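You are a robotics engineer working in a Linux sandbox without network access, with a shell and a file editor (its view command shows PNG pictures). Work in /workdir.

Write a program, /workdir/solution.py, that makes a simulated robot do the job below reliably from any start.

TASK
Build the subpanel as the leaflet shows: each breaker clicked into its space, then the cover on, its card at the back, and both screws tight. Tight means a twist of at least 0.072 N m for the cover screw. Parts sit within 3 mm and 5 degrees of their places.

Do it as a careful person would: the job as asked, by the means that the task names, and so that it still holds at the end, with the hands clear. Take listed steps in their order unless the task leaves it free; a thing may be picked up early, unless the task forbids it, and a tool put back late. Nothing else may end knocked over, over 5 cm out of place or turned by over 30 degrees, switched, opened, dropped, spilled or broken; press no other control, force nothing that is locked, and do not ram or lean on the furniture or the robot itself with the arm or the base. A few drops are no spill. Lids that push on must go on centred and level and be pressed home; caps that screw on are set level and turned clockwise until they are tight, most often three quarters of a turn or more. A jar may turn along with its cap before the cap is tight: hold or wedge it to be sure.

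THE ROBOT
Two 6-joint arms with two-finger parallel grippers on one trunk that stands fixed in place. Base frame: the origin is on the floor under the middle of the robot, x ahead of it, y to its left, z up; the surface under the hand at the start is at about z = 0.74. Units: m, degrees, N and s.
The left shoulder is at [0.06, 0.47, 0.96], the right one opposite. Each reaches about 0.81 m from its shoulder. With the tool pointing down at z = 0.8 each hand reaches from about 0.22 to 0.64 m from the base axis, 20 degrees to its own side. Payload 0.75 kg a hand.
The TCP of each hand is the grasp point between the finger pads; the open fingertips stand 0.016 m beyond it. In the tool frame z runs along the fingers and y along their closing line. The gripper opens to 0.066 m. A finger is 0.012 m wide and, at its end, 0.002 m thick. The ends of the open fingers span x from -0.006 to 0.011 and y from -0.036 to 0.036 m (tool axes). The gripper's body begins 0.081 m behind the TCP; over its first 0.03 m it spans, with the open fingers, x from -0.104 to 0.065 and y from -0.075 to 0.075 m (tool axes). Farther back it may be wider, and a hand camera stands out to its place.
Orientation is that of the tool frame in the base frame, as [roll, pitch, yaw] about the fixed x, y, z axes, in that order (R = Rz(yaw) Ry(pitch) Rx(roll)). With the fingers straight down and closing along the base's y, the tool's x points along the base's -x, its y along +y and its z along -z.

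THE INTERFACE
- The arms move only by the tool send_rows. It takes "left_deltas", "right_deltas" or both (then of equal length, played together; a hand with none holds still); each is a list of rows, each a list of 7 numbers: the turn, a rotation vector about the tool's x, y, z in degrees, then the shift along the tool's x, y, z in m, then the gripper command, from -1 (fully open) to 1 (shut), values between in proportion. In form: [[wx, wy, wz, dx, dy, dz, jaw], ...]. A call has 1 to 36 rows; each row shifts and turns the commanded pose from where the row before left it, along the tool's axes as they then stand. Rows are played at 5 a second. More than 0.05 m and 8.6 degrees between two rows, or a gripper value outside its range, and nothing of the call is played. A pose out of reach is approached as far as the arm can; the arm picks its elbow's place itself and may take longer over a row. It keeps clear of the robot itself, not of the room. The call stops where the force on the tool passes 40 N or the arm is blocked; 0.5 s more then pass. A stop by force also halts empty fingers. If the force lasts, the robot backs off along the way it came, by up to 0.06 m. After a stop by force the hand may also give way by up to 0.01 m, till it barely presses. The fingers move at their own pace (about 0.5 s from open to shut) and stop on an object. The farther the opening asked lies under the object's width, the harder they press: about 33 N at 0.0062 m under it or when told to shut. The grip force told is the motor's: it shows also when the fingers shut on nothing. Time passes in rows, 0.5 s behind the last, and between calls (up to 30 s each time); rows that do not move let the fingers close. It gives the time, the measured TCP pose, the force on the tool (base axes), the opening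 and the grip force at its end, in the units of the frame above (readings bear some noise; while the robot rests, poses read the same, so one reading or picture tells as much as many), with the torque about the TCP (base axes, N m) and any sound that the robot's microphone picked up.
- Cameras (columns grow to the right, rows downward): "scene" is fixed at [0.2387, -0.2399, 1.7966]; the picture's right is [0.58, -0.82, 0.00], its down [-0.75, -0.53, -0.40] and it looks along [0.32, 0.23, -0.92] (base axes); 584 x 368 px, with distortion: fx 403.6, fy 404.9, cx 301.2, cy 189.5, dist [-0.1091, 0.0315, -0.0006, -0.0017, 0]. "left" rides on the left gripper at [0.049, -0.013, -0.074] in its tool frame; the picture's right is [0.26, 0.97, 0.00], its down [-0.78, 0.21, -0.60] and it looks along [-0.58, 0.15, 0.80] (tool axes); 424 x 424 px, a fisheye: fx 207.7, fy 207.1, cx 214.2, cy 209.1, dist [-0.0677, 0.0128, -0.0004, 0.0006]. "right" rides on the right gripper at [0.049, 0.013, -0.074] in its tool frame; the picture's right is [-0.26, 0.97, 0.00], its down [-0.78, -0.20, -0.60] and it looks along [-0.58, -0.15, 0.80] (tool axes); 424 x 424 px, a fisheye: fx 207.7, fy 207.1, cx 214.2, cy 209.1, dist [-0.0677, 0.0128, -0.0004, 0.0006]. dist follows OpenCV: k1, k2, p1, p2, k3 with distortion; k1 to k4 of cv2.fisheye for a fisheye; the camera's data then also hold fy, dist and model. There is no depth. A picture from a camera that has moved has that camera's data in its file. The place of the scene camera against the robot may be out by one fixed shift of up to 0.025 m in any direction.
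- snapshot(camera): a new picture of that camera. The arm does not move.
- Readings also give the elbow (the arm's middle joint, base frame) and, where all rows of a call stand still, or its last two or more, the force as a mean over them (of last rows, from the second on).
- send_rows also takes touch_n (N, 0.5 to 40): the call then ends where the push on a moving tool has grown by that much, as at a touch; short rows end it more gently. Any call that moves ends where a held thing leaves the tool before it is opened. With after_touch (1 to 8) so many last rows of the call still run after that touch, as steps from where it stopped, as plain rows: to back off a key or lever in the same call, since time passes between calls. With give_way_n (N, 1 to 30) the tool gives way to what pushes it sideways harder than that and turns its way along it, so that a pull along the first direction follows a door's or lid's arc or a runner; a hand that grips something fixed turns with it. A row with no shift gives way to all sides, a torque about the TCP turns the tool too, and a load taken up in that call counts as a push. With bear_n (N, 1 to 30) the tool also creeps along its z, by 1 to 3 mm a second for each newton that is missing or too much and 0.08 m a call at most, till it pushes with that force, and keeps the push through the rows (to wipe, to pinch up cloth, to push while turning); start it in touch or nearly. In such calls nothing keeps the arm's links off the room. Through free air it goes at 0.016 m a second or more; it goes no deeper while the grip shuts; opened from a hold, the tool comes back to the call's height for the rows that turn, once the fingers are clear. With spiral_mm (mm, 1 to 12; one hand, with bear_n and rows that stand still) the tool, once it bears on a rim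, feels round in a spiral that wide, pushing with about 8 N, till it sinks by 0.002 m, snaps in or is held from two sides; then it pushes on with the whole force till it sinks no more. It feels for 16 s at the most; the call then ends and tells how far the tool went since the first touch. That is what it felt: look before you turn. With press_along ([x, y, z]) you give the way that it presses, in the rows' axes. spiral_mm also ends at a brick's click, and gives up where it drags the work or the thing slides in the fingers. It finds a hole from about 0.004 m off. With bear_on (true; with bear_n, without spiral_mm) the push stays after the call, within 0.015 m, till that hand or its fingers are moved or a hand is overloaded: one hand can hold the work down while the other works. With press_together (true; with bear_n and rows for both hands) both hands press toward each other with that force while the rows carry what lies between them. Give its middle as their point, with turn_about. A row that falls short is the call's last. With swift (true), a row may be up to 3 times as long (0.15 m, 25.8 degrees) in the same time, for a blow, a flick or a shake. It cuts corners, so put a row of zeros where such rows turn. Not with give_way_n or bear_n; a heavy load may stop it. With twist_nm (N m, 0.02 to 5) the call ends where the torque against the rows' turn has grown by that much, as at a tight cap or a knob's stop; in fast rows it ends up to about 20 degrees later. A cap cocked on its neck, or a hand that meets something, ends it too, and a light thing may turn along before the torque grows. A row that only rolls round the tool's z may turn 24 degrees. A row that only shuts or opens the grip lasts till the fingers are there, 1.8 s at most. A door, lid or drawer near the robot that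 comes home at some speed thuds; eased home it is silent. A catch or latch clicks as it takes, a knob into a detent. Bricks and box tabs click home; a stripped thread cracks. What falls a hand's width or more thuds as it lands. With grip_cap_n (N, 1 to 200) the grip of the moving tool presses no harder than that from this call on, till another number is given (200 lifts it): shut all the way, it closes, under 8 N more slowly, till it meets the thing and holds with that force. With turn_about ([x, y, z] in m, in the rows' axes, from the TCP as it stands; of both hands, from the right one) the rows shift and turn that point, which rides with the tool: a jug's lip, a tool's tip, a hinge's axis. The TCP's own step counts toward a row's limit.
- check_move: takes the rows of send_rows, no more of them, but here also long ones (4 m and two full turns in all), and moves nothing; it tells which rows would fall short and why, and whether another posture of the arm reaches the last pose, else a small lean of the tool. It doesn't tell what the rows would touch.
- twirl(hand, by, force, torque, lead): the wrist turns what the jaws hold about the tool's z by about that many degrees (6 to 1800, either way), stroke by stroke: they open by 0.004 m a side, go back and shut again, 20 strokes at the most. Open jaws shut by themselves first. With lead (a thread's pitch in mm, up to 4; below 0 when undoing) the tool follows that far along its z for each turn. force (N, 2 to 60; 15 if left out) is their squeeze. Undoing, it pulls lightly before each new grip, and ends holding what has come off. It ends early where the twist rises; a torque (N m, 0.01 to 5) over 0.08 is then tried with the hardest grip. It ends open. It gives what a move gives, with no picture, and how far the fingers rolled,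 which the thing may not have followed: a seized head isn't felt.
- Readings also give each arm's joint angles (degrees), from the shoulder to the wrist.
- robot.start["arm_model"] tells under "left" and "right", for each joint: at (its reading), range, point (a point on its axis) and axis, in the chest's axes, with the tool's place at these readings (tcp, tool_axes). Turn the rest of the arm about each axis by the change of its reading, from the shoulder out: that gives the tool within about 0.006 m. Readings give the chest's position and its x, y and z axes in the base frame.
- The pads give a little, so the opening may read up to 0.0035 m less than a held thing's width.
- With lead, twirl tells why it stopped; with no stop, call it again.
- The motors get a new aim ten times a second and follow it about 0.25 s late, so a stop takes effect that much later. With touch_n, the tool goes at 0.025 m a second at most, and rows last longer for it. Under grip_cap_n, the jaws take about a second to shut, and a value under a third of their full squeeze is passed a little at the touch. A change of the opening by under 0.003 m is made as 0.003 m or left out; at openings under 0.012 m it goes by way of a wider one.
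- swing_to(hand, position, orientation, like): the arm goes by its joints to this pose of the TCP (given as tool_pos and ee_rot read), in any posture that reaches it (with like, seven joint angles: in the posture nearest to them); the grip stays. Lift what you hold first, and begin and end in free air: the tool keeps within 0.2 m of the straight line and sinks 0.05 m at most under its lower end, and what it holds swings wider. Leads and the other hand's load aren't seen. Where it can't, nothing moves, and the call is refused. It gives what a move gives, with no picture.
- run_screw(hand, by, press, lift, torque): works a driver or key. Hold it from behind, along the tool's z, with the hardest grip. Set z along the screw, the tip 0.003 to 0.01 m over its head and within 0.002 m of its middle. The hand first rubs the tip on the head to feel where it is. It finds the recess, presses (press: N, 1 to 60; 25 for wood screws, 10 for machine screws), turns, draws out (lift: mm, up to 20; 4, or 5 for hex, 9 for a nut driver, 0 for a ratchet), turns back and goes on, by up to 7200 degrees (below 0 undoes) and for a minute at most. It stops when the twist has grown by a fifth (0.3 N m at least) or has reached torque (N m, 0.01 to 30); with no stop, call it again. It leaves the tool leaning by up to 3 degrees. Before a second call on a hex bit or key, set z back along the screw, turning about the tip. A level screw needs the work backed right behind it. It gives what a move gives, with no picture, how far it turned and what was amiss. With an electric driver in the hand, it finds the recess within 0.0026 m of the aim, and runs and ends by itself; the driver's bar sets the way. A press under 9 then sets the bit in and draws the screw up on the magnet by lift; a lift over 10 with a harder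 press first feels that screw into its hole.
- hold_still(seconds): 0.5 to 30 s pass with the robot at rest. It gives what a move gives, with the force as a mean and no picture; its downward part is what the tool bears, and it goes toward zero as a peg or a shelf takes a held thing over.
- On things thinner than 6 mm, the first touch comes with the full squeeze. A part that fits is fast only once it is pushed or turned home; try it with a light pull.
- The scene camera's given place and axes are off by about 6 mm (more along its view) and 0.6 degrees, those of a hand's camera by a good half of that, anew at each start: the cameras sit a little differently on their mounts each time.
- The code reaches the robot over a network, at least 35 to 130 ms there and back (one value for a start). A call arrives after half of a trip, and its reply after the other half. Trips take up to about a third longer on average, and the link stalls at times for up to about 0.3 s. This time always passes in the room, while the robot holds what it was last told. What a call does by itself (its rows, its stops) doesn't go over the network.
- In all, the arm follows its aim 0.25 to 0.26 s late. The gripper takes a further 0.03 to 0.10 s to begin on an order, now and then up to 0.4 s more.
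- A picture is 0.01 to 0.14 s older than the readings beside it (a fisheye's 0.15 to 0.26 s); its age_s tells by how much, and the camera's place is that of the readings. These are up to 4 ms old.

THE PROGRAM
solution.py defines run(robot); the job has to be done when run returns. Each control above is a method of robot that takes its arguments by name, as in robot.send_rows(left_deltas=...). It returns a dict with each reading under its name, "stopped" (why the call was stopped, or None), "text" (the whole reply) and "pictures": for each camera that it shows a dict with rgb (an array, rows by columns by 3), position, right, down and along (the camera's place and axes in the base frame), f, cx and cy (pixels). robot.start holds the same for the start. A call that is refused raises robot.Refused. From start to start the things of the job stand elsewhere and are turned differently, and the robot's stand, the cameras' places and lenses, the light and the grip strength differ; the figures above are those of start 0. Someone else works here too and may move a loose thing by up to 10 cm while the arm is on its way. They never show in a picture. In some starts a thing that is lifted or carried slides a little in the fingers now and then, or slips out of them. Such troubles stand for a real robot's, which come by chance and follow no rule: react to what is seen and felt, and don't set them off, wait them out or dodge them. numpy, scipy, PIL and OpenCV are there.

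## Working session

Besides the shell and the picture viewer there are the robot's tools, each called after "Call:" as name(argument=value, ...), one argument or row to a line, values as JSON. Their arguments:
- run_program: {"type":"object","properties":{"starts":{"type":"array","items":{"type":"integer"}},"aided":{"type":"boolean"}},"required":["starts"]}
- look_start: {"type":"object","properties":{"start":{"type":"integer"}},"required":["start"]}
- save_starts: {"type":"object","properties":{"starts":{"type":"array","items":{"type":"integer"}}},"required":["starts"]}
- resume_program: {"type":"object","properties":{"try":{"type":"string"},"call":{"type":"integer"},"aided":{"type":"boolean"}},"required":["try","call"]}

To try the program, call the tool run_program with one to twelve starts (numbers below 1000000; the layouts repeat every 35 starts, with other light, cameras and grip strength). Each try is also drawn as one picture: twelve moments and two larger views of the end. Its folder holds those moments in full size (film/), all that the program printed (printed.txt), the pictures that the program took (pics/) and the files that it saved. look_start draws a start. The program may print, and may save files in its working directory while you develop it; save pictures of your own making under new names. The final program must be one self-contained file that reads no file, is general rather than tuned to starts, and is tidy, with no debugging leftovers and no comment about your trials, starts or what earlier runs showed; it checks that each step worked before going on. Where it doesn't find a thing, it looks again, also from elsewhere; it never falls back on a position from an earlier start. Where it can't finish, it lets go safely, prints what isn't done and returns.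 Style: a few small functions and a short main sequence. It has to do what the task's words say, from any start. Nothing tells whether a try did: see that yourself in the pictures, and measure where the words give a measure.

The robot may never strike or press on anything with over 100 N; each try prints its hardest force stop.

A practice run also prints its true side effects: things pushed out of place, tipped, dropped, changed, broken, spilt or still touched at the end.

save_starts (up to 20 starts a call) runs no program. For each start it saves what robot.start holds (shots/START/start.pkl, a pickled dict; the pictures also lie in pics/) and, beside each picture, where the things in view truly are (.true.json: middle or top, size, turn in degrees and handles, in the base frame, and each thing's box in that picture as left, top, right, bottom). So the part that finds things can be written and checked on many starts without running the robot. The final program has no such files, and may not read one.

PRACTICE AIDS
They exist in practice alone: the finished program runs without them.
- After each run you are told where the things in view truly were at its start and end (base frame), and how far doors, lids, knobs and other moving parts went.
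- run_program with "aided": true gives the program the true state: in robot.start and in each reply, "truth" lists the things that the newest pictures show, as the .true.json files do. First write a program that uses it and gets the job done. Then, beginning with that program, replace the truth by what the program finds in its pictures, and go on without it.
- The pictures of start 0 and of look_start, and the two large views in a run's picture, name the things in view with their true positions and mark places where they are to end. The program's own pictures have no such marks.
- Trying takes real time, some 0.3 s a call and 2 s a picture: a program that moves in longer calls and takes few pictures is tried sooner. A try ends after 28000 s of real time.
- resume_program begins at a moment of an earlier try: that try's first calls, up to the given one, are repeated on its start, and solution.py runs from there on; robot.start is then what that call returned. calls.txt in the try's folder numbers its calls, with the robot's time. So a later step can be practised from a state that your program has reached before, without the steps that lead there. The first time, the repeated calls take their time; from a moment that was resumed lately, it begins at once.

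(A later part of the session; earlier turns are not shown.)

```bash
cd /workdir && cat src/g_plan.py src/h_act.py
```

```text
# ---------------------------------------------------------------- grips, places and ways

LIMITS = np.array([[-120, -80, 12, -135, 12, -168], [120, 68, 160, 135, 122, 168]])
REACH = 0.596
CLEAR_HEIGHT = BENCH + 0.12
TIP = shift(0.003, 0, 0.0165)
TAB = np.array([-49.6, 0, 14.5])
HEAD = 0.0202 * Z
SPOTS = grid(0.26, 0.62, -0.58, 0.49, 0.02).reshape(-1, 3)

Grip = collections.namedtuple("Grip", "frame width opening")


def pinches(tip, toward, closing, width, spare):
    """The two grips, in a thing's frame (mm), whose fingers point one way and close along another."""
    R = np.array([np.cross(closing, toward), closing, toward]).T
    return [Grip(frame(R @ rot(Z, flip), np.divide(tip, 1000)) @ inv(TIP), width / 1000, min(OPEN, (width + spare) / 1000))
            for flip in (0, 180)]


def leaning(tip, closing, tilts, width, spare, onward=0.0):
    """Grips from above that lean about their closing line; the fingers' lowest corner is level with `tip`."""
    grips = []
    for tilt in [s * tilt for tilt in tilts for s in ((1, -1) if tilt else (1,))]:
        toward = rot(closing, tilt) @ -Z
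        grips += pinches(tip + onward * toward * [1, 1, 0] + 6 * norm(toward[:2]) * Z, toward, closing, width, spare)
    return grips


def nose_grips(breaker, tilts):
    """Grips on the ends of a breaker's nose that keep the fingers off its shoulders."""
    half = 1000 * breaker.solid.half[1]
    depth = min(20, half + 5)
    return [grip for tilt in tilts for grip in leaning(
        (60.3 + depth * max(0, np.tan(np.radians(tilt - 70)))) * Z, X, [tilt], 43, 15, depth - half)]


def end_grips(breaker):
    """Grips across a lying breaker's foot and shoulder."""
    side, half = np.sign(breaker.pose[2, 1]), 1000 * breaker.solid.half[1]
    return [grip for tilt in (30, 20, 45, 55) for end in (1, -1) for grip in pinches(
        (end * (24.5 + 6 * np.cos(np.radians(tilt))), side * (half - 17), 29.3),
        rot(Z, -end * side * tilt) @ (-side * Y), Z, 58.5, 8)]


@functools.lru_cache(None)
def tight_grips(solid):
    """Shallow grips from all sides on the driver's handle or on a breaker's nose, ends and sides."""
    if solid is DRIVER:
        return [grip for z, width in ((60, 32), (40, 30), (82, 32), (10, 25)) for roll in (0, 20, -20, 35, -35)
                for tilt in (0, 25, -25) for toward in [rot(Z, roll) @ rot(Y, tilt) @ -X]
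                for grip in pinches(z * Z + 4 * toward, toward, rot(Z, roll) @ Y, width, 10)]
    half, breaker = 1000 * solid.half[1], Thing("breaker", solid, np.eye(4))
    spots = ([(X, 43, (0, y, z)) for y in (6 - half, 0, half - 6) for z in (64, 68)]
             + [(Z, 58.5, (x, y, 29.3)) for x in (-33, -29, 29, 33) for y in (6 - half, 0, half - 6)]
             + [(Y, 2 * half, (x, 0, z)) for x in (-28, 0, 28) for z in (8, 30, 50, 64) if z < 58 or x == 0])
    grips = [grip for closing, width, spot in spots for angle in range(0, 360, 15)
             for toward in [rot(closing, angle) @ np.roll(closing, 1)] for grip in pinches(spot + 4 * toward, toward, closing, width, 11)]
    return sorted((grip for grip in grips if hand_at(grip.frame, grip.width + 0.003).room([breaker]) > 0),
                  key=lambda grip: norm(grip.frame[:3, 3] - solid.middle))


def grips_for(thing):
    """The ways to hold a thing, the best first."""
    if thing.name == "driver":
        return [grip for roll in (0, 20, -20) for tilt in (0, 20, -20, 40, -40) for toward in [rot(Z, roll) @ rot(Y, tilt) @ -X]
                for grip in pinches(60 * Z + (6 - abs(roll) / 10) * toward, toward, rot(Z, roll) @ Y, 32, 13)]
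    if thing.name == "cover":
        return (leaning(TAB, X, (25, 10, 40, 55), 10.6, 20) + leaning(TAB, Y, (25, 10, 40, 55), 42, 18))
    if thing.name == "screw" and upright(thing):
        return [grip for yaw in range(0, 360, 20) for grip in screw_grips(43, yaw)]
    if thing.name == "screw":
        tilts = (90, 70, 110) if on_cover(thing) else (43, 65, 90, 112, 120, 125, 130, 135, 33, 38)
        return [grip._replace(frame=shift(*HEAD) @ frame(rot(thing.pose[2, :3], skew)) @ shift(*-HEAD) @ grip.frame)
                for skew in (0, 12, -12, 25, -25, 45, -45, 65, -65) for tilt in tilts for grip in screw_grips(tilt)] + end_to_end(thing)
    sides = [grip for x in (0, 22, -22) for tilt in range(-135, 136, 15) for toward in [rot(Y, tilt) @ -Z]
             for grip in pinches((x, 0, 38) + 5 * toward, toward, Y, 2000 * thing.solid.half[1], 16)]
    standing, lying = nose_grips(thing, (0, 20, 35, 50)) + sides, nose_grips(thing, (55, 65, 75, 90)) + end_grips(thing)
    return [grip for grip in (lying + standing if abs(thing.pose[2, 1]) > 0.7 else standing + lying)
            if grip.frame[:3, 2] @ thing.pose[2, :3] < -0.45]


def screw_grips(tilt, yaw=0):
    """Grips on a screw's head with the fingers' corners; at tilt 0 they would point along the screw."""
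    toward, closing = rot(Z, yaw) @ rot(Y, -tilt) @ -Z, rot(Z, yaw) @ Y
    return pinches(1000 * HEAD + 3.2 * toward + 3.2 * np.sign(90 - tilt) * np.cross(closing, toward), toward, closing, 7.9, 14)


def end_to_end(screw):
    """Grips on both ends of a lying screw, for one that lies along something."""
    down = -screw.pose[2, :3]
    closing = unit(Z - down[2] * down)
    return [grip for aside in (0, 3, -3, 5, -5) for tilt in (0, 20, -20) for grip in pinches(
        11 * Z + (2.7 - abs(tilt) / 10) * down + aside * np.cross(closing, down), rot(closing, tilt) @ down, closing, 22, 10)]


def reaches(arm, M, spare=0):
    """Whether the arm reaches a tool frame with so many mm and degrees to spare."""
    if not 0.25 < stretch(arm.hand, M) < REACH - spare / 1000 or M[0, 3] - WRIST * M[0, 2] < 0.14:
        return False
    q = arm.joints_for(M)
    return (q > LIMITS[0] + spare).all() and (q < LIMITS[1] - spare).all()


def backed(M, distance):
    return M @ shift(0, 0, -distance)


def raised(hand, M, height):
    """A tool frame lifted, and drawn toward the shoulder if the arm is too short for that."""
    wrist = M[:3, 3] - WRIST * M[:3, 2] + height * Z - SHOULDER[hand]
    pull = min(0, np.sqrt(REACH ** 2 - wrist[2] ** 2) / norm(wrist[:2]) - 1)
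    return shift(*(pull * wrist[:2]), height) @ M


def can_grip(arm, thing, grip, others, margin=0.003):
    """Whether the open hand reaches this grip and has room on its way to it."""
    M = thing.pose @ grip.frame
    if not (reaches(arm, M) and reaches(arm, backed(M, 0.035), -3)) or hand_at(M, grip.opening).lowest < BENCH - 0.001:
        return False
    if any(norm(gap(M, F) * POSE_WEIGHT) < 10 for F in arm.blocked):
        return False
    M = lifted(M, 0.004 * (thing.name == "screw"))
    ways = [M, backed(M, 0.035), raised(arm.hand, M, 0.04), raised(arm.hand, backed(M, 0.035), 0.04)]
    return all(hand_at(F, grip.opening).room(others, margin) >= margin for F in ways)


def overhead(arm, M, load, things):
    """A tool frame moved up, and back from the leaflet, till the hand and its load clear everything."""
    for _ in range(20):
        parts = [hand_at(M, OPEN)] + [thing.at(M @ inv(grip.frame)) for thing, grip in load]
        short = CLEAR_HEIGHT - min(part.lowest for part in parts)
        near = [thing.name for thing in things if short < 0.001 and thing.room(parts, 0.02) < 0.02]
        if short < 0.001 and not near:
            break
        inward = 0.015 * unit((SHOULDER[arm.hand] - M[:3, 3]) * [1, 1, 0])
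        M = shift(*inward) @ M if "leaflet" in near else raised(arm.hand, M, max(short, 0.01 * bool(near)))
    return M


def route(arm, M, load, things):
    """Joint angles from where the arm is, up, across and down to a tool frame."""
    def joints(F):
        return np.clip(arm.joints_for(F), LIMITS[0] - 3, LIMITS[1] + 3)
    A, B = overhead(arm, arm.tool, load, things), overhead(arm, M, load, things)
    count = int(abs((joints(B) - joints(A)) / [5, 5, 5, 7, 7, 8]).max()) + 2
    across = [overhead(arm, forward(arm.hand, q + arm.error[:6]), load, things)
              for q in np.linspace(joints(A), joints(B), count)[1:]]
    return [joints(F) for F in between(arm.tool, A, 0.02) + across + between(B, M, 0.015)]


def vantages(arm, point, distance, things):
    """Tool frames clear of everything from which the hand's camera sees a point well, the best first."""
    for farther, lean, slant, roll in itertools.product((0, 0.03, 0.06, 0.1), (5, 20, 35, 50), (0, -20, 20), (0, -70, 70, -140, 140)):
        M = pointing(arm.hand, point, lean, slant, roll)
        camera = M @ arm.mount
        sight_line = unit(camera[:3, 2] - 0.5 * camera[:3, 1])
        M[:3, 3] += point - (distance + farther) * sight_line - camera[:3, 3]
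        hand = hand_at(M, OPEN)
        if reaches(arm, M, 3) and hand.lowest > BENCH + 0.02 and hand.room(things) > 0.015:
            yield M


def free_spots(others, home):
    """Spots on the bench, the roomy ones near `home` first."""
    room = np.min([other.solid.distance(apply(inv(other.pose), SPOTS + 0.005 * Z)) for other in others], axis=0)
    order = np.argsort(0.2 * norm(SPOTS[:, :2] - home, axis=1) - np.minimum(room, 0.08))
    return SPOTS[order][room[order] > 0.03]


def strain(arm, M):
    """How far the arm is from an easy posture, and its camera from looking down."""
    return abs(arm.joints_for(M)[3:] - [0, 65, 0]) @ [1, 0.7, 0.15] + 40 * (M @ arm.mount)[2, 2]


def find_place(arm, thing, grip, up, others, spots, good, keep_out):
    """A place on the bench where this arm can set the thing down, and that `good` accepts."""
    turned = [resting(thing, np.zeros(3), yaw, up) for yaw in range(0, 360, 15)]
    tools = np.array([option.pose @ grip.frame for option in turned])
    if hand_at(tools[0], grip.opening).lowest < BENCH - 0.001:
        return None
    wrists = tools[:, :3, 3] - WRIST * tools[:, :3, 2] - SHOULDER[arm.hand]
    for spot in spots * [1, 1, 0]:
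        places = [turned[k].at(shift(*spot) @ turned[k].pose)
                  for k in np.flatnonzero(norm(wrists + spot, axis=1) < REACH - 0.015)]
        places = [place for place in places if reaches(arm, place.pose @ grip.frame, 12)]
        for place in sorted(places, key=lambda option: strain(arm, option.pose @ grip.frame)):
            if place.room(others + keep_out, 0.02) >= 0.02 and can_grip(arm, place, grip, others, 0.01) and good(place):
                return place
    return None


def in_the_way(things, thing, goal, margin):
    """Those things that the thing would come too close to as it slides to a goal."""
    steps = [thing.at(pose) for pose in between(thing.pose, goal, 0.02, 5)]
    return [other for other in things if other.room(steps) < min(margin, other.room([thing]) - 0.002)]


def zone(things):
    """The convex space that these things take up."""
    corners = np.vstack([apply(thing.pose, thing.solid.corners) for thing in things])
    return Thing("zone", Solid([("zone", 1000 * corners[ConvexHull(corners).vertices])], 12), np.eye(4))


# ---------------------------------------------------------------- looking, taking and putting

# Hand poses about the shoulder: azimuth toward the middle, radius, height, lean, slant and roll.
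SURVEY = ((-8, 0.36, 0.96, -10, 15, 0), (15, 0.32, 0.98, -15, -20, 45), (52, 0.42, 0.97, -10, 0, 85),
          (55, 0.55, 0.93, 15, 20, 115), (36, 0.65, 0.92, 35, 0, 160), (5, 0.65, 0.92, 35, 0, 160),
          (12, 0.50, 0.94, 5, -25, 70), (25, 0.52, 0.92, -5, 0, 0), (52, 0.52, 0.96, -5, -10, -20),
          (35, 0.40, 0.95, 10, 25, -70), (0, 0.50, 0.94, 15, -20, -105), (18, 0.65, 0.92, 35, 0, -160))
TRIES = 8
WEIGHTS = {"cover": 4.8, "green": 2.0, "screw": 0.0}
SEEN_BEFORE = np.array([0.005, 0.005, 0.0005, 0.2, 0.2, 4])
AROUND = ((15, 0), (-15, 0), (0, 15), (0, -15))
ONE_SPACE_OFF = [(0, 25.4 * spaces) for spaces in (-3, -2, -1, 1, 2, 3)]


class Setback(Exception):
    """A step has gone wrong, and the things have to be found again."""


class Workshop:
    """The arms, the things as they were last seen, and the parts that are not yet built in."""

    def __init__(self, robot, kit):
        self.arms = self.right, self.left = Arm(robot, "right"), Arm(robot, "left")
        self.kit = [Thing(name, SOLIDS[name], np.eye(4)) for name in kit]
        self.things, self.stale, self.calibrated, self.middle = [], True, False, None
        self.swings, self.screws = itertools.cycle((0, -12, 8, -5, 4)), {-1: "loose", 1: "loose"}

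    def named(self, *names):
        return [thing for thing in self.things if thing.name in names]

    def one(self, name):
        if not self.named(name):
            raise Setback(f"the {name} is not in sight")
        return self.named(name)[0]

    def others(self, thing):
        return [other for other in self.things if other is not thing]

    def use_up(self, part):
        self.things.remove(part)
        self.kit.remove(next(other for other in self.kit if other.name == part.name))


def travel(shop, arm, M, load=()):
    """Takes a hand over everything to a tool frame, with the other arm out of the way."""
    for other in shop.arms:
        if other is not arm and not other.parked:
            park(shop, other)
    arm.parked, arm.carried = False, load
    if not cross(shop, arm, M):
        raise Setback(f"the {arm.hand} arm was stopped on its way")


def cross(shop, arm, M):
    things = [thing for thing in shop.things if thing not in [held for held, _ in arm.carried]]
    if arm.unsure:
        arm.line(overhead(arm, arm.tool, arm.carried, things))
        arm.sync()
    return arm.follow(route(arm, M, arm.carried, things))


def park(shop, arm):
    arm.parked = True
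    M = pointing(arm.hand, SHOULDER[arm.hand] * [1, 1.1, 0] + [0.26, 0, 1.02])
    cross(shop, arm, overhead(arm, M, arm.carried, []))


def tour(shop, arm, swing):
    """Pictures of this arm's half of the bench, and with each where the camera sits on the hand as read."""
    side, shots = -np.sign(SHOULDER[arm.hand][1]), []
    arm.grip(OPEN)
    for azimuth, radius, height, lean, slant, roll in SURVEY:
        spot = SHOULDER[arm.hand] * [1, 1, 0] + radius * rot(Z, side * (azimuth + swing))[:, 0] + height * Z
        travel(shop, arm, pointing(arm.hand, spot, lean, side * slant, side * roll))
        arm.rest()
        picture = arm.picture()
        shots.append((picture, inv(read_pose(arm.reply, arm.hand)) @ camera_frame(picture)))
    if not shop.calibrated:
        arm.mount = nudged(arm.mount, np.mean([gap(arm.mount, mount) for _, mount in shots], axis=0))
    return [arm.view(picture) for picture, _ in shots]


def look_round(shop, point, distance, count, apart=18, first=None):
    """Close views of a point from several sides, by the first or else the nearest hand that gets them."""
    views = []
    for arm in sorted(shop.arms, key=lambda arm: (arm is not first, norm(point - SHOULDER[arm.hand]))):
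        for M in itertools.islice(vantages(arm, point, distance, shop.things), 40):
            toward = unit(point - (M @ arm.mount)[:3, 3])
            if len(views) < count and all(toward @ unit(point - view.camera[:3, 3]) < np.cos(np.radians(apart)) for view in views):
                arm.grip(OPEN)
                travel(shop, arm, M)
                views.append(arm.look())
        if len(views) > count / 2:
            break
    return views


def inspect(shop, screw, arm=None, turns=range(0, 360, 10)):
    """Looks closely at what may be a screw; tells whether it is one."""
    views, before = look_round(shop, screw.middle, 0.125, 3, first=arm), screw.pose
    views = [over_steel(view, shop.one("box")) for view in views] if on_cover(screw) else views
    match = fit_screw(screw, views, shop.things, turns) if views else 0
    for view in views:
        note(shop, view, screw, "inspect", match, before)
    return match > 0.35


def hunt(shop, part, spots):
    """Looks closely at some spots for a part that may lie on, in or against other things."""
    known, best = shop.things, (0.25, None)
    for spot in np.multiply(spots, [1, 1, 0]) + BENCH * Z:
        if best[0] < 0.4:
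            shop.things = known + [Thing("unknown", UNKNOWN, shift(*spot))]
            views = look_round(shop, spot + 0.04 * Z, 0.23, 7, 27)
            shop.things = known
            for _ in range(3):
                if views and best[0] < 0.4:
                    best = max(best, search(part, views, known, spot), key=lambda hit: hit[0])
            for view in views:
                note(shop, view, best[1], "hunt", best[0])
    known += filter(None, best[1:])


def hunt_on_cover(shop, side):
    box = shop.one("box")
    views = look_round(shop, (box.pose @ hole(side))[:3, 3], 0.125, 3)
    refine(box, views, shop.things, SEEN_BEFORE)
    match, screw = find_on_cover(views, box, side) if views else (0, None)
    for view in views:
        note(shop, view, screw, "on cover", match)
    if match > 0.45:
        shop.things.insert(0, screw)


def missing(shop, names):
    return [part for number, part in enumerate(shop.kit) if part.name in names
            and len(shop.named(part.name)) <= [other.name for other in shop.kit[:number]].count(part.name)]


def survey(shop):
    """Finds everything on the bench, looking again from elsewhere while a part is missing."""
    views, before = [], shop.things
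    for swing in itertools.islice(shop.swings, 3):
        views += tour(shop, shop.right, swing) + tour(shop, shop.left, swing)
        if not shop.calibrated:
            errors = {arm.hand: arm.error for arm in shop.arms}
            calibrate(views, {arm.hand: arm.mount for arm in shop.arms}, errors)
            shop.right.error, shop.left.error, shop.calibrated = errors["right"], errors["left"], True
        shop.things = find_things(views, shop.kit, before) + [Thing("stand", STAND, np.eye(4))]
        for part in missing(shop, ("cover", "driver", *COLOURS)) if before else ():
            gone = [thing.middle for thing in before if thing.name == part.name and not covered(thing.middle, shop.named(part.name))]
            hunt(shop, part, gone + [shop.one("box").middle])
        if not missing(shop, ("box", "cover", "driver", *COLOURS)):
            break
    shop.middle = shop.one("box").middle[1] if shop.middle is None else shop.middle
    shop.things += find_holder(views, shop.things, (0.4, 0.8, shop.middle - 0.55, shop.middle + 0.55))
    for screw in find_screws(views, shop.things, (0.2, 0.82, shop.middle - 0.6, shop.middle + 0.6))[:6]:
        if missing(shop, ["screw"]) and inspect(shop, screw):
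            shop.things.append(screw)
    for side, state in shop.screws.items():
        if state == "loose" and missing(shop, ["screw"]) and not shop.named("cover"):
            hunt_on_cover(shop, side)
    shop.stale = False
    keep(views, shop)
    log("surveyed", *[(t.name, t.middle.round(3)) for t in shop.things])


def confirm(shop, view, thing, loose=SEEN_BEFORE, guesses=(), about=None):
    """Corrects the pose of a thing that should be in this view; `guesses` are shifts (mm) to try besides."""
    others, best = shop.others(thing), (0.07, None)
    start = levelled(thing.pose, BENCH) if thing.name == "box" else thing.pose
    for number, guess in enumerate([(0, 0), *guesses]):
        option = thing.at(shift(*rot(Z, heading(start[:3, 0])) @ np.r_[guess, 0] / 1000) @ start)
        edges = refine(option, [view], others, loose, about, (16, 6, 3))
        match = (edges > 0.3) * edges * agreement(option, [view], others) / (1.15 if number else 1)
        best = max(best, (match, option.pose), key=lambda hit: hit[0])
    before, thing.pose = thing.pose, thing.pose if best[1] is None else best[1]
    note(shop, view, thing, "confirm", best[0], before)
    if best[1] is None:
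        raise Setback(f"the {thing.name} is not where it was")


def check_hold(arm, thing, grip):
    if abs(arm.opening - grip.width) > min(0.005, grip.width / 4):
        raise Setback(f"the {thing.name} is not in the fingers")


def held_as(shop, arm, view, thing, grip):
    """The grip as the hand's camera shows it."""
    check_hold(arm, thing, grip)
    thing.pose = before = view.tool @ inv(grip.frame)
    if thing.name == "screw":
        return grip
    options = {reach: thing.at(before) for reach in ((6, 3), (12, 5, 3), (24, 8, 3))}
    match, reach = max((refine(option, [view], shop.others(thing), IN_HAND, view.tool @ TIP, reach) - reach[0] / 500, reach)
                       for reach, option in options.items())
    thing.pose = options[reach].pose if match > 0.3 else before
    note(shop, view, thing, "held", match, before)
    return grip._replace(frame=inv(thing.pose) @ view.tool)


def advance(arm, M, step=0.006):
    """Goes straight to a tool frame; if something is in the way it backs off and keeps clear of that frame from then on."""
    start = arm.tool
    if not arm.line(M, step) or arm.settle(M, 3, 3) > 8:
        log("blocked", gap(arm.tool, M) * [1000, 1000, 1000, 1, 1, 1], arm.force)
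        arm.blocked.append(M)
        arm.line(start, free=False)
        raise Setback(f"something is in the {arm.hand} hand's way")


def approach(shop, arm, thing, grip):
    """Brings the open fingers round a thing."""
    arm.grip(grip.opening)
    travel(shop, arm, backed(thing.pose @ grip.frame, 0.035))
    if thing.name != "screw":
        confirm(shop, arm.look(), thing, guesses=ONE_SPACE_OFF if thing.name == "box" else AROUND)
    M = lifted(thing.pose @ grip.frame, 0.002 * (thing.name == "screw"))
    advance(arm, backed(M, 0.025))
    advance(arm, M)
    arm.settle(M, 1.2, 3)


def pinch_screw(shop, arm, screw, grip):
    """Picks up a screw right after a close look, since it hardly shows between the fingers; gives the grip."""
    if not inspect(shop, screw, arm, range(-20, 21, 10)):
        raise Setback("the screw is not where it was")
    approach(shop, arm, screw, grip)
    arm.press([screw.pose @ grip.frame] * 2, -1.5 * Z * (not upright(screw)))
    width = 0.0035 if arm.grip(0) < 0.005 else grip.width
    centring = apply(inv(grip.frame), HEAD)[1] - apply(inv(arm.tool) @ screw.pose, HEAD)[1]
    rise = gap(screw.pose @ grip.frame, arm.tool)[2] * (not upright(screw))
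    screw.pose = shift(*centring * arm.tool[:3, 1] + rise * Z) @ screw.pose
    note(shop, arm.look(), screw, "pinched", arm.opening)
    grip = Grip(inv(screw.pose) @ arm.tool, width, grip.opening)
    arm.line(raised(arm.hand, arm.tool, 0.016), 0.004, free=False)
    return grip


def take(shop, arm, thing, grip):
    """Grips a thing; gives the grip as it came out."""
    if thing.name == "screw":
        grip = pinch_screw(shop, arm, thing, grip)
    else:
        approach(shop, arm, thing, grip)
        arm.grip(0)
    arm.load, arm.holding = WEIGHTS.get(thing.name, 1.0), (thing, grip, thing.at(thing.pose))
    note(shop, None, thing, "taken", arm.opening, arm.tool @ inv(grip.frame))
    check_hold(arm, thing, grip)
    return grip


def let_go(arm, grip):
    arm.load, arm.holding, arm.carried, arm.swivelled = 0.0, None, (), False
    arm.grip(grip.opening)
    arm.line(backed(arm.tool, 0.035), 0.006, free=False)


def put(shop, arm, thing, grip, place):
    travel(shop, arm, lifted(place.pose @ grip.frame, 0.025), [(thing, grip)])
    grip = held_as(shop, arm, arm.look(), thing, grip)
    M = place.pose @ grip.frame
    advance(arm, lifted(M, 0.005))
    arm.settle(lifted(M, 0.005), 1.5, 2)
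    arm.line(lifted(M, -0.0015), 0.002, free=False)
    let_go(arm, grip)
    thing.pose = place.pose
    if thing.name != "screw":
        confirm(shop, arm.look(), thing)
    elif not inspect(shop, thing):
        raise Setback("the screw has rolled away")


def put_back(shop, arm, thing, grip, place):
    """Puts a held thing back where it was taken, or on a free spot if that was off the bench."""
    if place.lowest > BENCH + 0.003:
        others = shop.others(thing)
        place = find_place(arm, place, grip, None, others, free_spots(others, (0.45, -0.4)), lambda place: True, []) or place
    (lay_down if arm.swivelled else put)(shop, arm, thing, grip, place)


def set_down(shop):
    """Empties both hands."""
    for arm in shop.arms:
        arm.parked = False
    for arm in shop.arms:
        if arm.holding and arm.opening > 0.003:
            with contextlib.suppress(Setback):
                put_back(shop, arm, *arm.holding)
        if arm.holding:
            thing, grip, _ = arm.holding
            thing.pose = arm.tool @ inv(grip.frame)
            let_go(arm, grip)


def persist(shop, step, *arguments):
    """Does a step; after a setback it empties the hands, looks round and tries again. Tells whether it got done."""
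    for _ in range(TRIES):
        try:
            if shop.stale:
                survey(shop)
                pick_up_strays(shop)
            step(shop, *arguments)
            return True
        except Setback as setback:
            log("SETBACK", setback)
            set_down(shop)
            shop.stale = True
    return False
```

```bash
cd /workdir && cat src/i_arrange.py src/j_breakers.py src/k_cover.py
```

```text
# ---------------------------------------------------------------- arranging the bench

STATION = shift(0.32, -0.085, BENCH)
LOOSE = COLOURS + ("driver", "screw")
PINCHED = np.array([0.003, 0.003, 0.0005, 0.2, 0.2, 8])
TOP_GRIP = leaning(60.3 * Z, X, [0], 43, 15)[1]


def nearest_first(shop, thing):
    return sorted(shop.arms, key=lambda arm: norm(thing.middle - SHOULDER[arm.hand]))


def move(shop, thing, ups, good, keep_out=(), home=None):
    """Sets a thing down at a place that `good` accepts, if a hand can; tells whether it did."""
    others, grips = shop.others(thing), grips_for(thing)
    for arm in shop.arms if thing.name in ("driver", "screw") else nearest_first(shop, thing):
        spots = free_spots(others + list(keep_out), thing.middle[:2] if home is None else home[arm.hand])
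        spots = spots[abs(spots[:, 1] - shop.middle) < 0.56]
        spots = spots[norm((spots - SHOULDER["right"])[:, :2], axis=1) < {ready: 0.58, passed_over: 0.69}.get(good, 2)]
        for pair in zip(grips[::2], grips[1::2]):
            for grip in sorted(pair, key=lambda grip: strain(arm, thing.pose @ grip.frame)):
                for up in ups if can_grip(arm, thing, grip, others) else ():
                    place = find_place(arm, thing, grip, up, others, spots,
                                       lambda place: good(shop, place, others, 0.01), list(keep_out))
                    if place:
                        put(shop, arm, thing, take(shop, arm, thing, grip), place)
                        return True
    return False


def drag(shop, arm, thing, grip, goal):
    """Slides a thing over the bench by a grip, in short stretches with a look after each."""
    approach(shop, arm, thing, grip)
    lead = np.zeros(3)
    try:
        for _ in range(8 if abs(arm.grip(0) - grip.width) < min(0.005, 0.7 * grip.width) else 0):
            away = gap(thing.pose, goal) * [1, 1, 0, 0, 0, 1]
            if norm(away[:2]) < 0.01 and abs(away[5]) < 12:
                break
            M = nudged(thing.pose, away / max(1, norm(away[:2]) / 0.09, abs(away[5]) / 30)) @ grip.frame
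            held = inv(arm.tool) @ thing.pose
            arm.line(shift(*lead) @ M, 0.012, free=False)
            lead = np.clip((lead + M[:3, 3] - arm.tool[:3, 3]) * [0.7, 0.7, 0], -0.02, 0.02)
            log("drag lead", lead, arm.force)
            thing.pose = levelled(arm.tool @ held, BENCH)
            confirm(shop, arm.look(), thing, PINCHED, about=shift(*arm.tool[:3, 3]))
    finally:
        arm.press([arm.tool], np.zeros(3))
        let_go(arm, grip)
    confirm(shop, arm.look(), thing)


def freeing_ways(shop, thing):
    """Shifts for a thing that has no grip: first those that give it some, then those toward a shoulder."""
    others, rated = shop.others(thing), []
    for length, angle in itertools.product((0.05, 0.09), range(0, 360, 15)):
        way = shift(*length * rot(Z, angle)[:, 0])
        there = thing.at(way @ thing.pose)
        if (there.middle[0] > 0.24 and abs(there.middle[1] - shop.middle) < 0.6
                and (astray(thing) or not in_the_way(others, thing, there.pose, 0.005))):
            grips = sum(can_grip(arm, there, grip, others, 0.01) for arm in shop.arms for grip in grips_for(there)[:36])
            rated.append((min(norm(there.middle - at) for at in SHOULDER.values()) - 0.03 * min(grips, 8), way))
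    return [way for _, way in sorted(rated, key=lambda option: option[0])]


def shove(shop, thing):
    """Slides a thing with the fingertips pressed on top of it; tells whether there was a way."""
    others, tips = shop.others(thing), [thing.middle]
    if thing.name == "cover":
        tips = apply(thing.pose, np.array([(x, y, 0) for x in (-0.05, 0.05) for y in (-0.075, 0.075)]))
    tips = [tip + (0.1 - thing.solid.cast(apply(inv(thing.pose), tip + 0.1 * Z), -thing.pose[2:3, :3])[0]) * Z for tip in tips]
    for way, arm, tip, (roll, slant, lean) in itertools.product(
            freeing_ways(shop, thing), shop.arms, tips, itertools.product((0, 90, -90), (0, 25, -25), (20, 35, 42, 50, 54, 62, 70, 5))):
        M = lifted(pointing(arm.hand, tip, lean, slant, roll) @ inv(TIP), 0.006 * np.sin(np.radians(lean)))
        if all(reaches(arm, F, 3) and hand_at(F, 0).lowest > BENCH + 0.001 and hand_at(F, 0).room(others) > 0.003
               for F in [M] + between(M, way @ M, 0.03)) and hand_at(lifted(M, 0.006), 0).room([thing]) > 0:
            arm.grip(0)
            travel(shop, arm, lifted(M, 0.025))
            advance(arm, lifted(M, 0.01))
            if arm.line(M, 0.004, free=False):
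                arm.press([M] * 3 + between(M, way @ M, 0.006), -(3.5 + 1.6 * WEIGHTS.get(thing.name, 1.0)) * Z)
            log("shoved", thing.name, way[:2, 3], gap(way @ M, arm.tool) * [1000, 1000, 1000, 1, 1, 1], arm.force)
            arm.line(raised(arm.hand, arm.tool, 0.03), free=False)
            survey(shop)
            return True
    return False


def ready(shop, breaker, others, margin=0.003):
    """Whether a breaker stands where the right hand can take it from above."""
    return (upright(breaker) and reaches(shop.right, breaker.pose @ TOP_GRIP.frame, 1000 * margin)
            and can_grip(shop.right, breaker, TOP_GRIP, others, margin))


def passed_over(shop, breaker, others, margin=0.003):
    """Whether a breaker stands where the right hand can take it by leaning."""
    return upright(breaker) and any(
        reaches(shop.right, breaker.pose @ grip.frame, 1000 * margin) and can_grip(shop.right, breaker, grip, others, margin)
        for grip in nose_grips(breaker, [35]))


def handy(shop, thing, others, margin=0.003):
    """Whether a thing lies so that it is easily taken again."""
    arm = nearest_first(shop, thing)[0]
    grips = nose_grips(thing, [35 if upright(thing) else 55]) if thing.name in COLOURS else grips_for(thing)[:2]
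    return any(reaches(arm, thing.pose @ grip.frame, 20) and can_grip(arm, thing, grip, others, margin) for grip in grips)


def put_aside(shop, thing, keep_out):
    if thing.name == "driver":
        return any(move(shop, thing, [X], good, keep_out, {"left": (0.1, 0.6), "right": (0.15, -0.7)})
                   for good in (driver_grip, handy))
    if thing.name == "screw":
        return move(shop, thing, [None], handy, keep_out, {"left": (0.45, 0), "right": (0.42, -0.5)})
    return move(shop, thing, [Z], ready, keep_out) or move(shop, thing, UPS[thing.name], handy, keep_out)


def make_room(shop, thing, keep_out=()):
    """Takes the nearest neighbour that can be moved away from a thing."""
    around = zone([thing.at(shift(x, y, 0) @ thing.pose) for x, y in itertools.product((-0.08, 0.08), repeat=2)])
    near = [other for other in shop.named(*LOOSE) if other is not thing and other.room([around]) < 0.01]
    return any(put_aside(shop, other, [around, *keep_out]) for other in sorted(near, key=lambda other: other.room([thing], 0.2)))


def clear_away(shop, keep_out):
    """Moves as many loose things as it can out of some spaces."""
    for _ in range(12):
        blocking = [thing for thing in shop.named(*LOOSE) if thing.room(keep_out) < 0.012]
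        if not (any(put_aside(shop, thing, keep_out) for thing in blocking)
                or any(make_room(shop, thing, keep_out) for thing in blocking)):
            return


def fish_out(shop, thing):
    """Takes a thing out of a tight place with a pinch that may be askew or brush a wall; tells whether it did."""
    others = shop.others(thing)
    spots = free_spots(others, (0.45, -0.35))
    for margin, skew, arm, grip in itertools.product(
            (0.003, 0.001, -0.001, -0.0025, -0.004), (0, 15, -15), shop.arms, tight_grips(thing.solid)):
        askew = grip._replace(frame=grip.frame @ TIP @ frame(rot(X, skew)) @ inv(TIP))
        if askew.frame[:3, 2] @ thing.pose[2, :3] < -0.45 and all(
                can_grip(arm, thing, askew._replace(opening=opening), others, margin) for opening in (grip.opening, grip.width - 0.01)):
            places = (find_place(arm, thing, grip, up, others, spots, lambda place: True, []) for up in UPS[thing.name] + [None])
            for place in filter(None, places):
                take(shop, arm, thing, askew)
                put(shop, arm, thing, grip, place)
                return True
    return False


def pick_up_strays(shop):
    """Sets whatever has fallen onto other things back on the bench."""
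    for _ in range(6):
        strays = [thing for thing in shop.named("driver", *COLOURS) if astray(thing)]
        strays += [screw for screw in shop.named("screw") if on_cover(screw) and not upright(screw)]
        if not strays:
            return
        if not (any(put_aside(shop, thing, []) for thing in strays)
                or any(fish_out(shop, thing) for thing in strays if thing.name != "screw")
                or any(make_room(shop, thing) or shove(shop, thing) for thing in strays)):
            break
    raise Setback("a fallen part cannot be taken")


def stand_ready(shop, colour):
    """A breaker of this colour that stands ready for the right hand."""
    for _ in range(8):
        breakers = sorted(shop.named(colour), key=lambda thing: norm(thing.middle - SHOULDER["right"]))
        lying = [breaker for breaker in breakers if not upright(breaker)]
        for breaker in breakers:
            if ready(shop, breaker, shop.others(breaker)):
                return breaker
        if not (any(move(shop, breaker, [Z], ready) for breaker in breakers)
                or any(move(shop, breaker, [Z], passed_over) for breaker in breakers
                       if not passed_over(shop, breaker, shop.others(breaker)))
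                or any(move(shop, breaker, [Z], handy) for breaker in lying)
                or any(move(shop, breaker, [-Y, Y, Z, X, -X], handy) for breaker in breakers
                       if not handy(shop, breaker, shop.others(breaker)))
                or any(make_room(shop, breaker) for breaker in breakers)
                or any(fish_out(shop, breaker) or shove(shop, breaker) for breaker in breakers)):
            break
    raise Setback(f"no {colour} breaker can be taken")


def station_box(shop):
    """Draws the box by its front wall to where both arms can work on it."""
    for _ in range(4):
        box = shop.one("box")
        away = gap(box.pose, STATION)
        if norm(away[:2]) < 0.015 and abs(away[5]) < 14:
            return
        way = between(box.pose, STATION, 0.012, 1)
        options = [(arm, grip) for grip in leaning((-78.5, 0, 54), X, (25, 35, 45), 2.5, 22) for arm in shop.arms
                   if all(reaches(arm, F @ grip.frame, 4) for F in [box.pose] + way)
                   and reaches(arm, backed(box.pose @ grip.frame, 0.035))]
        if not options:
            break
        arm, grip = min(options, key=lambda option: sum(strain(option[0], F @ option[1].frame) for F in (box.pose, STATION)))
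        hands = [hand_at(backed(F @ grip.frame, back), grip.opening) for F in (box.pose, STATION) for back in (0, 0.035)]
        clear_away(shop, [zone([box] + [box.at(shift(0, y, 0) @ STATION) for y in (-0.03, 0.04)]), zone(hands)])
        if in_the_way(shop.named(*LOOSE), box, STATION, 0):
            break
        drag(shop, arm, box, grip, STATION)
    raise Setback("the box cannot be drawn near")


# ---------------------------------------------------------------- the breakers

ORDER = (("green", 1.5), ("red", 3), ("blue", 4), ("yellow", 5), ("red", 6), ("blue", 7), ("red", 8))
NUDGES = np.array([(0, 0), (0, 0.6), (0, -0.6), (0.8, 0.3), (-0.8, -0.3), (0, 0), (0, 1), (0, -1), (1, -0.5), (-1, 0.5)]) / 1000
SEATED = np.array([0.002, 0.002, 0.002, 2, 2, 2])


def build_in(shop, part, place):
    """Makes a part a piece of the box."""
    box = shop.one("box")
    pieces = [(paint, apply(place, np.divide(corners, 1000)) * 1000) for paint, corners in part.solid.parts]
    box.solid = Solid(box.solid.parts + pieces, 4)
    shop.use_up(part)
    next(other for other in shop.kit if other.name == "box").solid = box.solid


def sight_in(shop, arm, part, grip, guesses=()):
    """Corrects the box's pose and the grip on a part from one picture."""
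    view = arm.look()
    grip = held_as(shop, arm, view, part, grip)
    confirm(shop, view, shop.one("box"), guesses=guesses)
    return grip


def press_home(arm, M):
    """Presses straight down toward a tool frame, harder while nothing gives way; tells whether it clicked."""
    snaps, force = arm.snaps, 0
    while arm.snaps == snaps and force < 38:
        height = arm.tool[2, 3] - M[2, 3]
        pushed = arm.press([lifted(M, max(0, height - 0.002))], -force * Z)
        log(f"press {force}", arm.force, (gap(M, arm.tool) * [1000, 1000, 1000, 1, 1, 1]).round(1))
        if not pushed or force > 11 and height > 0.007 and arm.tool[2, 3] - M[2, 3] > 0.007:
            break
        force = force / 2 if arm.tool[2, 3] - M[2, 3] < height - 0.003 else force + 4
    arm.press([arm.tool], np.zeros(3))
    return arm.snaps > snaps


def click_in(shop, breaker, grip, seat):
    """Lowers the held breaker beside its neighbour and presses it home; tells whether it clicked."""
    arm, box = shop.right, shop.one("box")

    def hover(x, y, height, within):
        M = box.pose @ shift(x, y, height) @ seat @ grip.frame
        done = arm.line(M, 0.006) and (arm.settle(M, within, 4) < 3 or arm.settle(M, within, 4) < 5)
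        note(shop, None, breaker, f"down {height}", arm.force, M @ inv(grip.frame), arm.tool @ inv(grip.frame))
        return done
    grip = sight_in(shop, arm, breaker, grip, guesses=ONE_SPACE_OFF)
    if not (hover(0, -0.004, 0.07, 1.5) and hover(0, -0.001, 0.018, 0.8)):
        return False
    for x, y in NUDGES[:5]:
        grip = sight_in(shop, arm, breaker, grip)
        if not hover(x, y, 0.014, 0.4):
            break
        if press_home(arm, box.pose @ shift(x, y, 0) @ seat @ grip.frame):
            return True
        arm.line(lifted(box.pose @ seat @ grip.frame, 0.018), 0.003, free=False)
    return False


def insert_breaker(shop, colour, space):
    station_box(shop)
    arm, breaker, box = shop.right, stand_ready(shop, colour), shop.one("box")
    seat = shift(0, 0.0254 * (4.5 - space), 0.013)
    take(shop, arm, breaker, TOP_GRIP)
    travel(shop, arm, box.pose @ shift(0, -0.004, 0.09) @ seat @ TOP_GRIP.frame, [(breaker, TOP_GRIP)])
    for _ in range(2):
        if click_in(shop, breaker, TOP_GRIP, seat):
            let_go(arm, TOP_GRIP)
            breaker.pose = box.pose @ seat
            confirm(shop, arm.look(), breaker, SEATED)
            return build_in(shop, breaker, seat)
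        arm.line(raised(arm.hand, arm.tool, 0.07), 0.006)
    raise Setback(f"the {colour} breaker does not click in")


# ---------------------------------------------------------------- the cover

HANGING = np.array([0.005, 0.005, 0.005, 3, 3, 3])
LEVEL = (1000, 1000, 0, 0.8, 0.8, 1.5)
STANDING = np.array([0.005, 0.005, 0.002, 0.5, 0.5, 3])


def light_enough(shop, cover):
    """Whether the cover lies so near the left shoulder that this can lift it."""
    return norm((cover.middle - SHOULDER["left"])[:2]) < 0.54 or cover.middle[2] > BENCH + 0.025


def lid_grip(shop, cover, others, margin=0.003):
    """A grip with which the left hand can both take the cover and set it on the box, or None."""
    arm, seat = shop.left, shop.one("box").pose @ LID
    for grip in leaning(TAB, X, (40, 30), 10.6, 20) if light_enough(shop, cover) else ():
        M = seat @ grip.frame
        if (M[1, 2] < 0 and reaches(arm, M, 5) and reaches(arm, lifted(M, 0.04), 5)
                and reaches(arm, cover.pose @ grip.frame, 1000 * margin) and can_grip(arm, cover, grip, others, margin)):
            return grip
    return None


def slide_cover(shop, cover):
    """Slides the cover by its tab toward the left shoulder; tells whether there was a way."""
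    arm, others = shop.left, shop.others(cover)
    for spot, grip in itertools.product(((0.47, 0.28), (0.5, 0.36), (0.45, 0.22), (0.54, 0.3)), grips_for(cover)):
        goal = resting(cover, np.r_[spot, 0], 0)
        if (can_grip(arm, cover, grip, others) and can_grip(arm, goal, grip, others, 0.01)
                and not in_the_way(others, cover, goal.pose, 0.01)):
            drag(shop, arm, cover, grip, goal.pose)
            return True
    return False


def fetch_cover(shop):
    """Brings the cover to where it can be lifted onto the box; gives it with the grip for that."""
    for _ in range(6):
        cover = shop.one("cover")
        grip = lid_grip(shop, cover, shop.others(cover))
        if grip:
            return cover, grip
        if light_enough(shop, cover):
            moved = move(shop, cover, [Z], lid_grip, home={"left": (0.44, 0.3), "right": (0.5, 0)})
        else:
            moved = slide_cover(shop, cover)
        if not (moved or make_room(shop, cover) or shove(shop, cover)):
            break
    raise Setback("the cover cannot be taken")


def watch_box(shop):
    """Leaves the right hand where its camera sees the box, clear of the cover and the left hand to come."""
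    arm, box = shop.right, shop.one("box")
    seat = box.pose @ LID
    coming = [Thing("cover", COVER, lifted(seat, height) @ shift(0, -0.02, 0)) for height in (0, 0.04, 0.08)]
    M = next((M for M in vantages(arm, apply(seat, (0, -0.06, 0)), 0.21, shop.things + coming)
              if apply(inv(seat), hand_at(M, OPEN).middle)[1] < -0.2), None)
    if M is None:
        raise Setback("the box cannot be watched")
    arm.grip(OPEN)
    travel(shop, arm, M)
    arm.rest()
    arm.parked = True
    confirm(shop, arm.look(), box, STANDING, ONE_SPACE_OFF)


def watched(shop, cover, grip):
    """The grip on the cover as both cameras show it."""
    arm = shop.left
    held_as(shop, arm, arm.look(), cover, grip)
    view, before = shop.right.look(), cover.pose
    match = refine(cover, [view], shop.things + [hand_at(arm.tool, arm.opening)], HANGING, reach=(16, 6, 3))
    note(shop, view, cover, "watched", match, before)
    log("  off", gap(shop.one("box").pose @ LID, cover.pose) * [1000, 1000, 1000, 1, 1, 1])
    if match < 0.3:
        raise Setback("the cover is not seen over the box")
    return grip._replace(frame=inv(cover.pose) @ arm.tool)


def off_seat(shop, cover):
    """How far the cover's worst corner is from its place on the box."""
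    return abs(apply(inv(shop.one("box").pose @ LID) @ cover.pose, COVER.corners) - COVER.corners).max()


def lower_cover(shop, cover, grip):
    """Taps the held cover on the box till it drops over the rim and the breakers; tells whether it did."""
    arm, seat = shop.left, shop.one("box").pose @ LID
    advance(arm, lifted(seat @ watched(shop, cover, grip).frame, 0.032))
    for x, y in np.vstack([NUDGES[:1], NUDGES]):
        point = inv(watched(shop, cover, grip).frame)
        M = arm.above(seat @ shift(x, y, 0.009) @ inv(point), -0.006, point)
        slack = arm.aim(M, (0.026, 0.018, 0.012), point, LEVEL)
        for height in (0.004, 0, -0.004):
            arm.dip(height + gap(arm.tool @ point, M @ point)[2], slack, point)
            log("  tap", height, gap(seat, arm.tool @ point) * [1000, 1000, 1000, 1, 1, 1], arm.force)
            if gap(M @ point, arm.tool @ point)[2] > height + 0.0035:
                break
        watched(shop, cover, grip)
        if off_seat(shop, cover) < 0.0045:
            return True
        arm.dip(0.016, point=point)
    return False


def seated(shop, cover):
    """Whether a close look shows the cover down on the box at all four corners."""
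    box = shop.one("box")
    if off_seat(shop, cover) > 0.012:
        return False
    views = look_round(shop, apply(box.pose, (0, 0, 0.07)), 0.2, 3)
    box.pose = levelled(box.pose, BENCH)
    for thing, loose in ((cover, HANGING), (box, SEEN_BEFORE), (cover, HANGING)):
        match = refine(thing, views, shop.things, loose)
    for view in views:
        note(shop, view, cover, "seated", match, box.pose @ LID)
    return match > 0.3 and off_seat(shop, cover) < 0.0035


def put_cover_on(shop):
    for _ in range(4):
        if seated(shop, shop.one("cover")):
            return build_in(shop, shop.one("cover"), LID)
        station_box(shop)
        cover, grip = fetch_cover(shop)
        watch_box(shop)
        take(shop, shop.left, cover, grip)
        travel(shop, shop.left, lifted(shop.one("box").pose @ LID @ grip.frame, 0.055), [(cover, grip)])
        if not lower_cover(shop, cover, grip):
            break
        let_go(shop.left, grip)
    raise Setback("the cover does not go down on the box")
```

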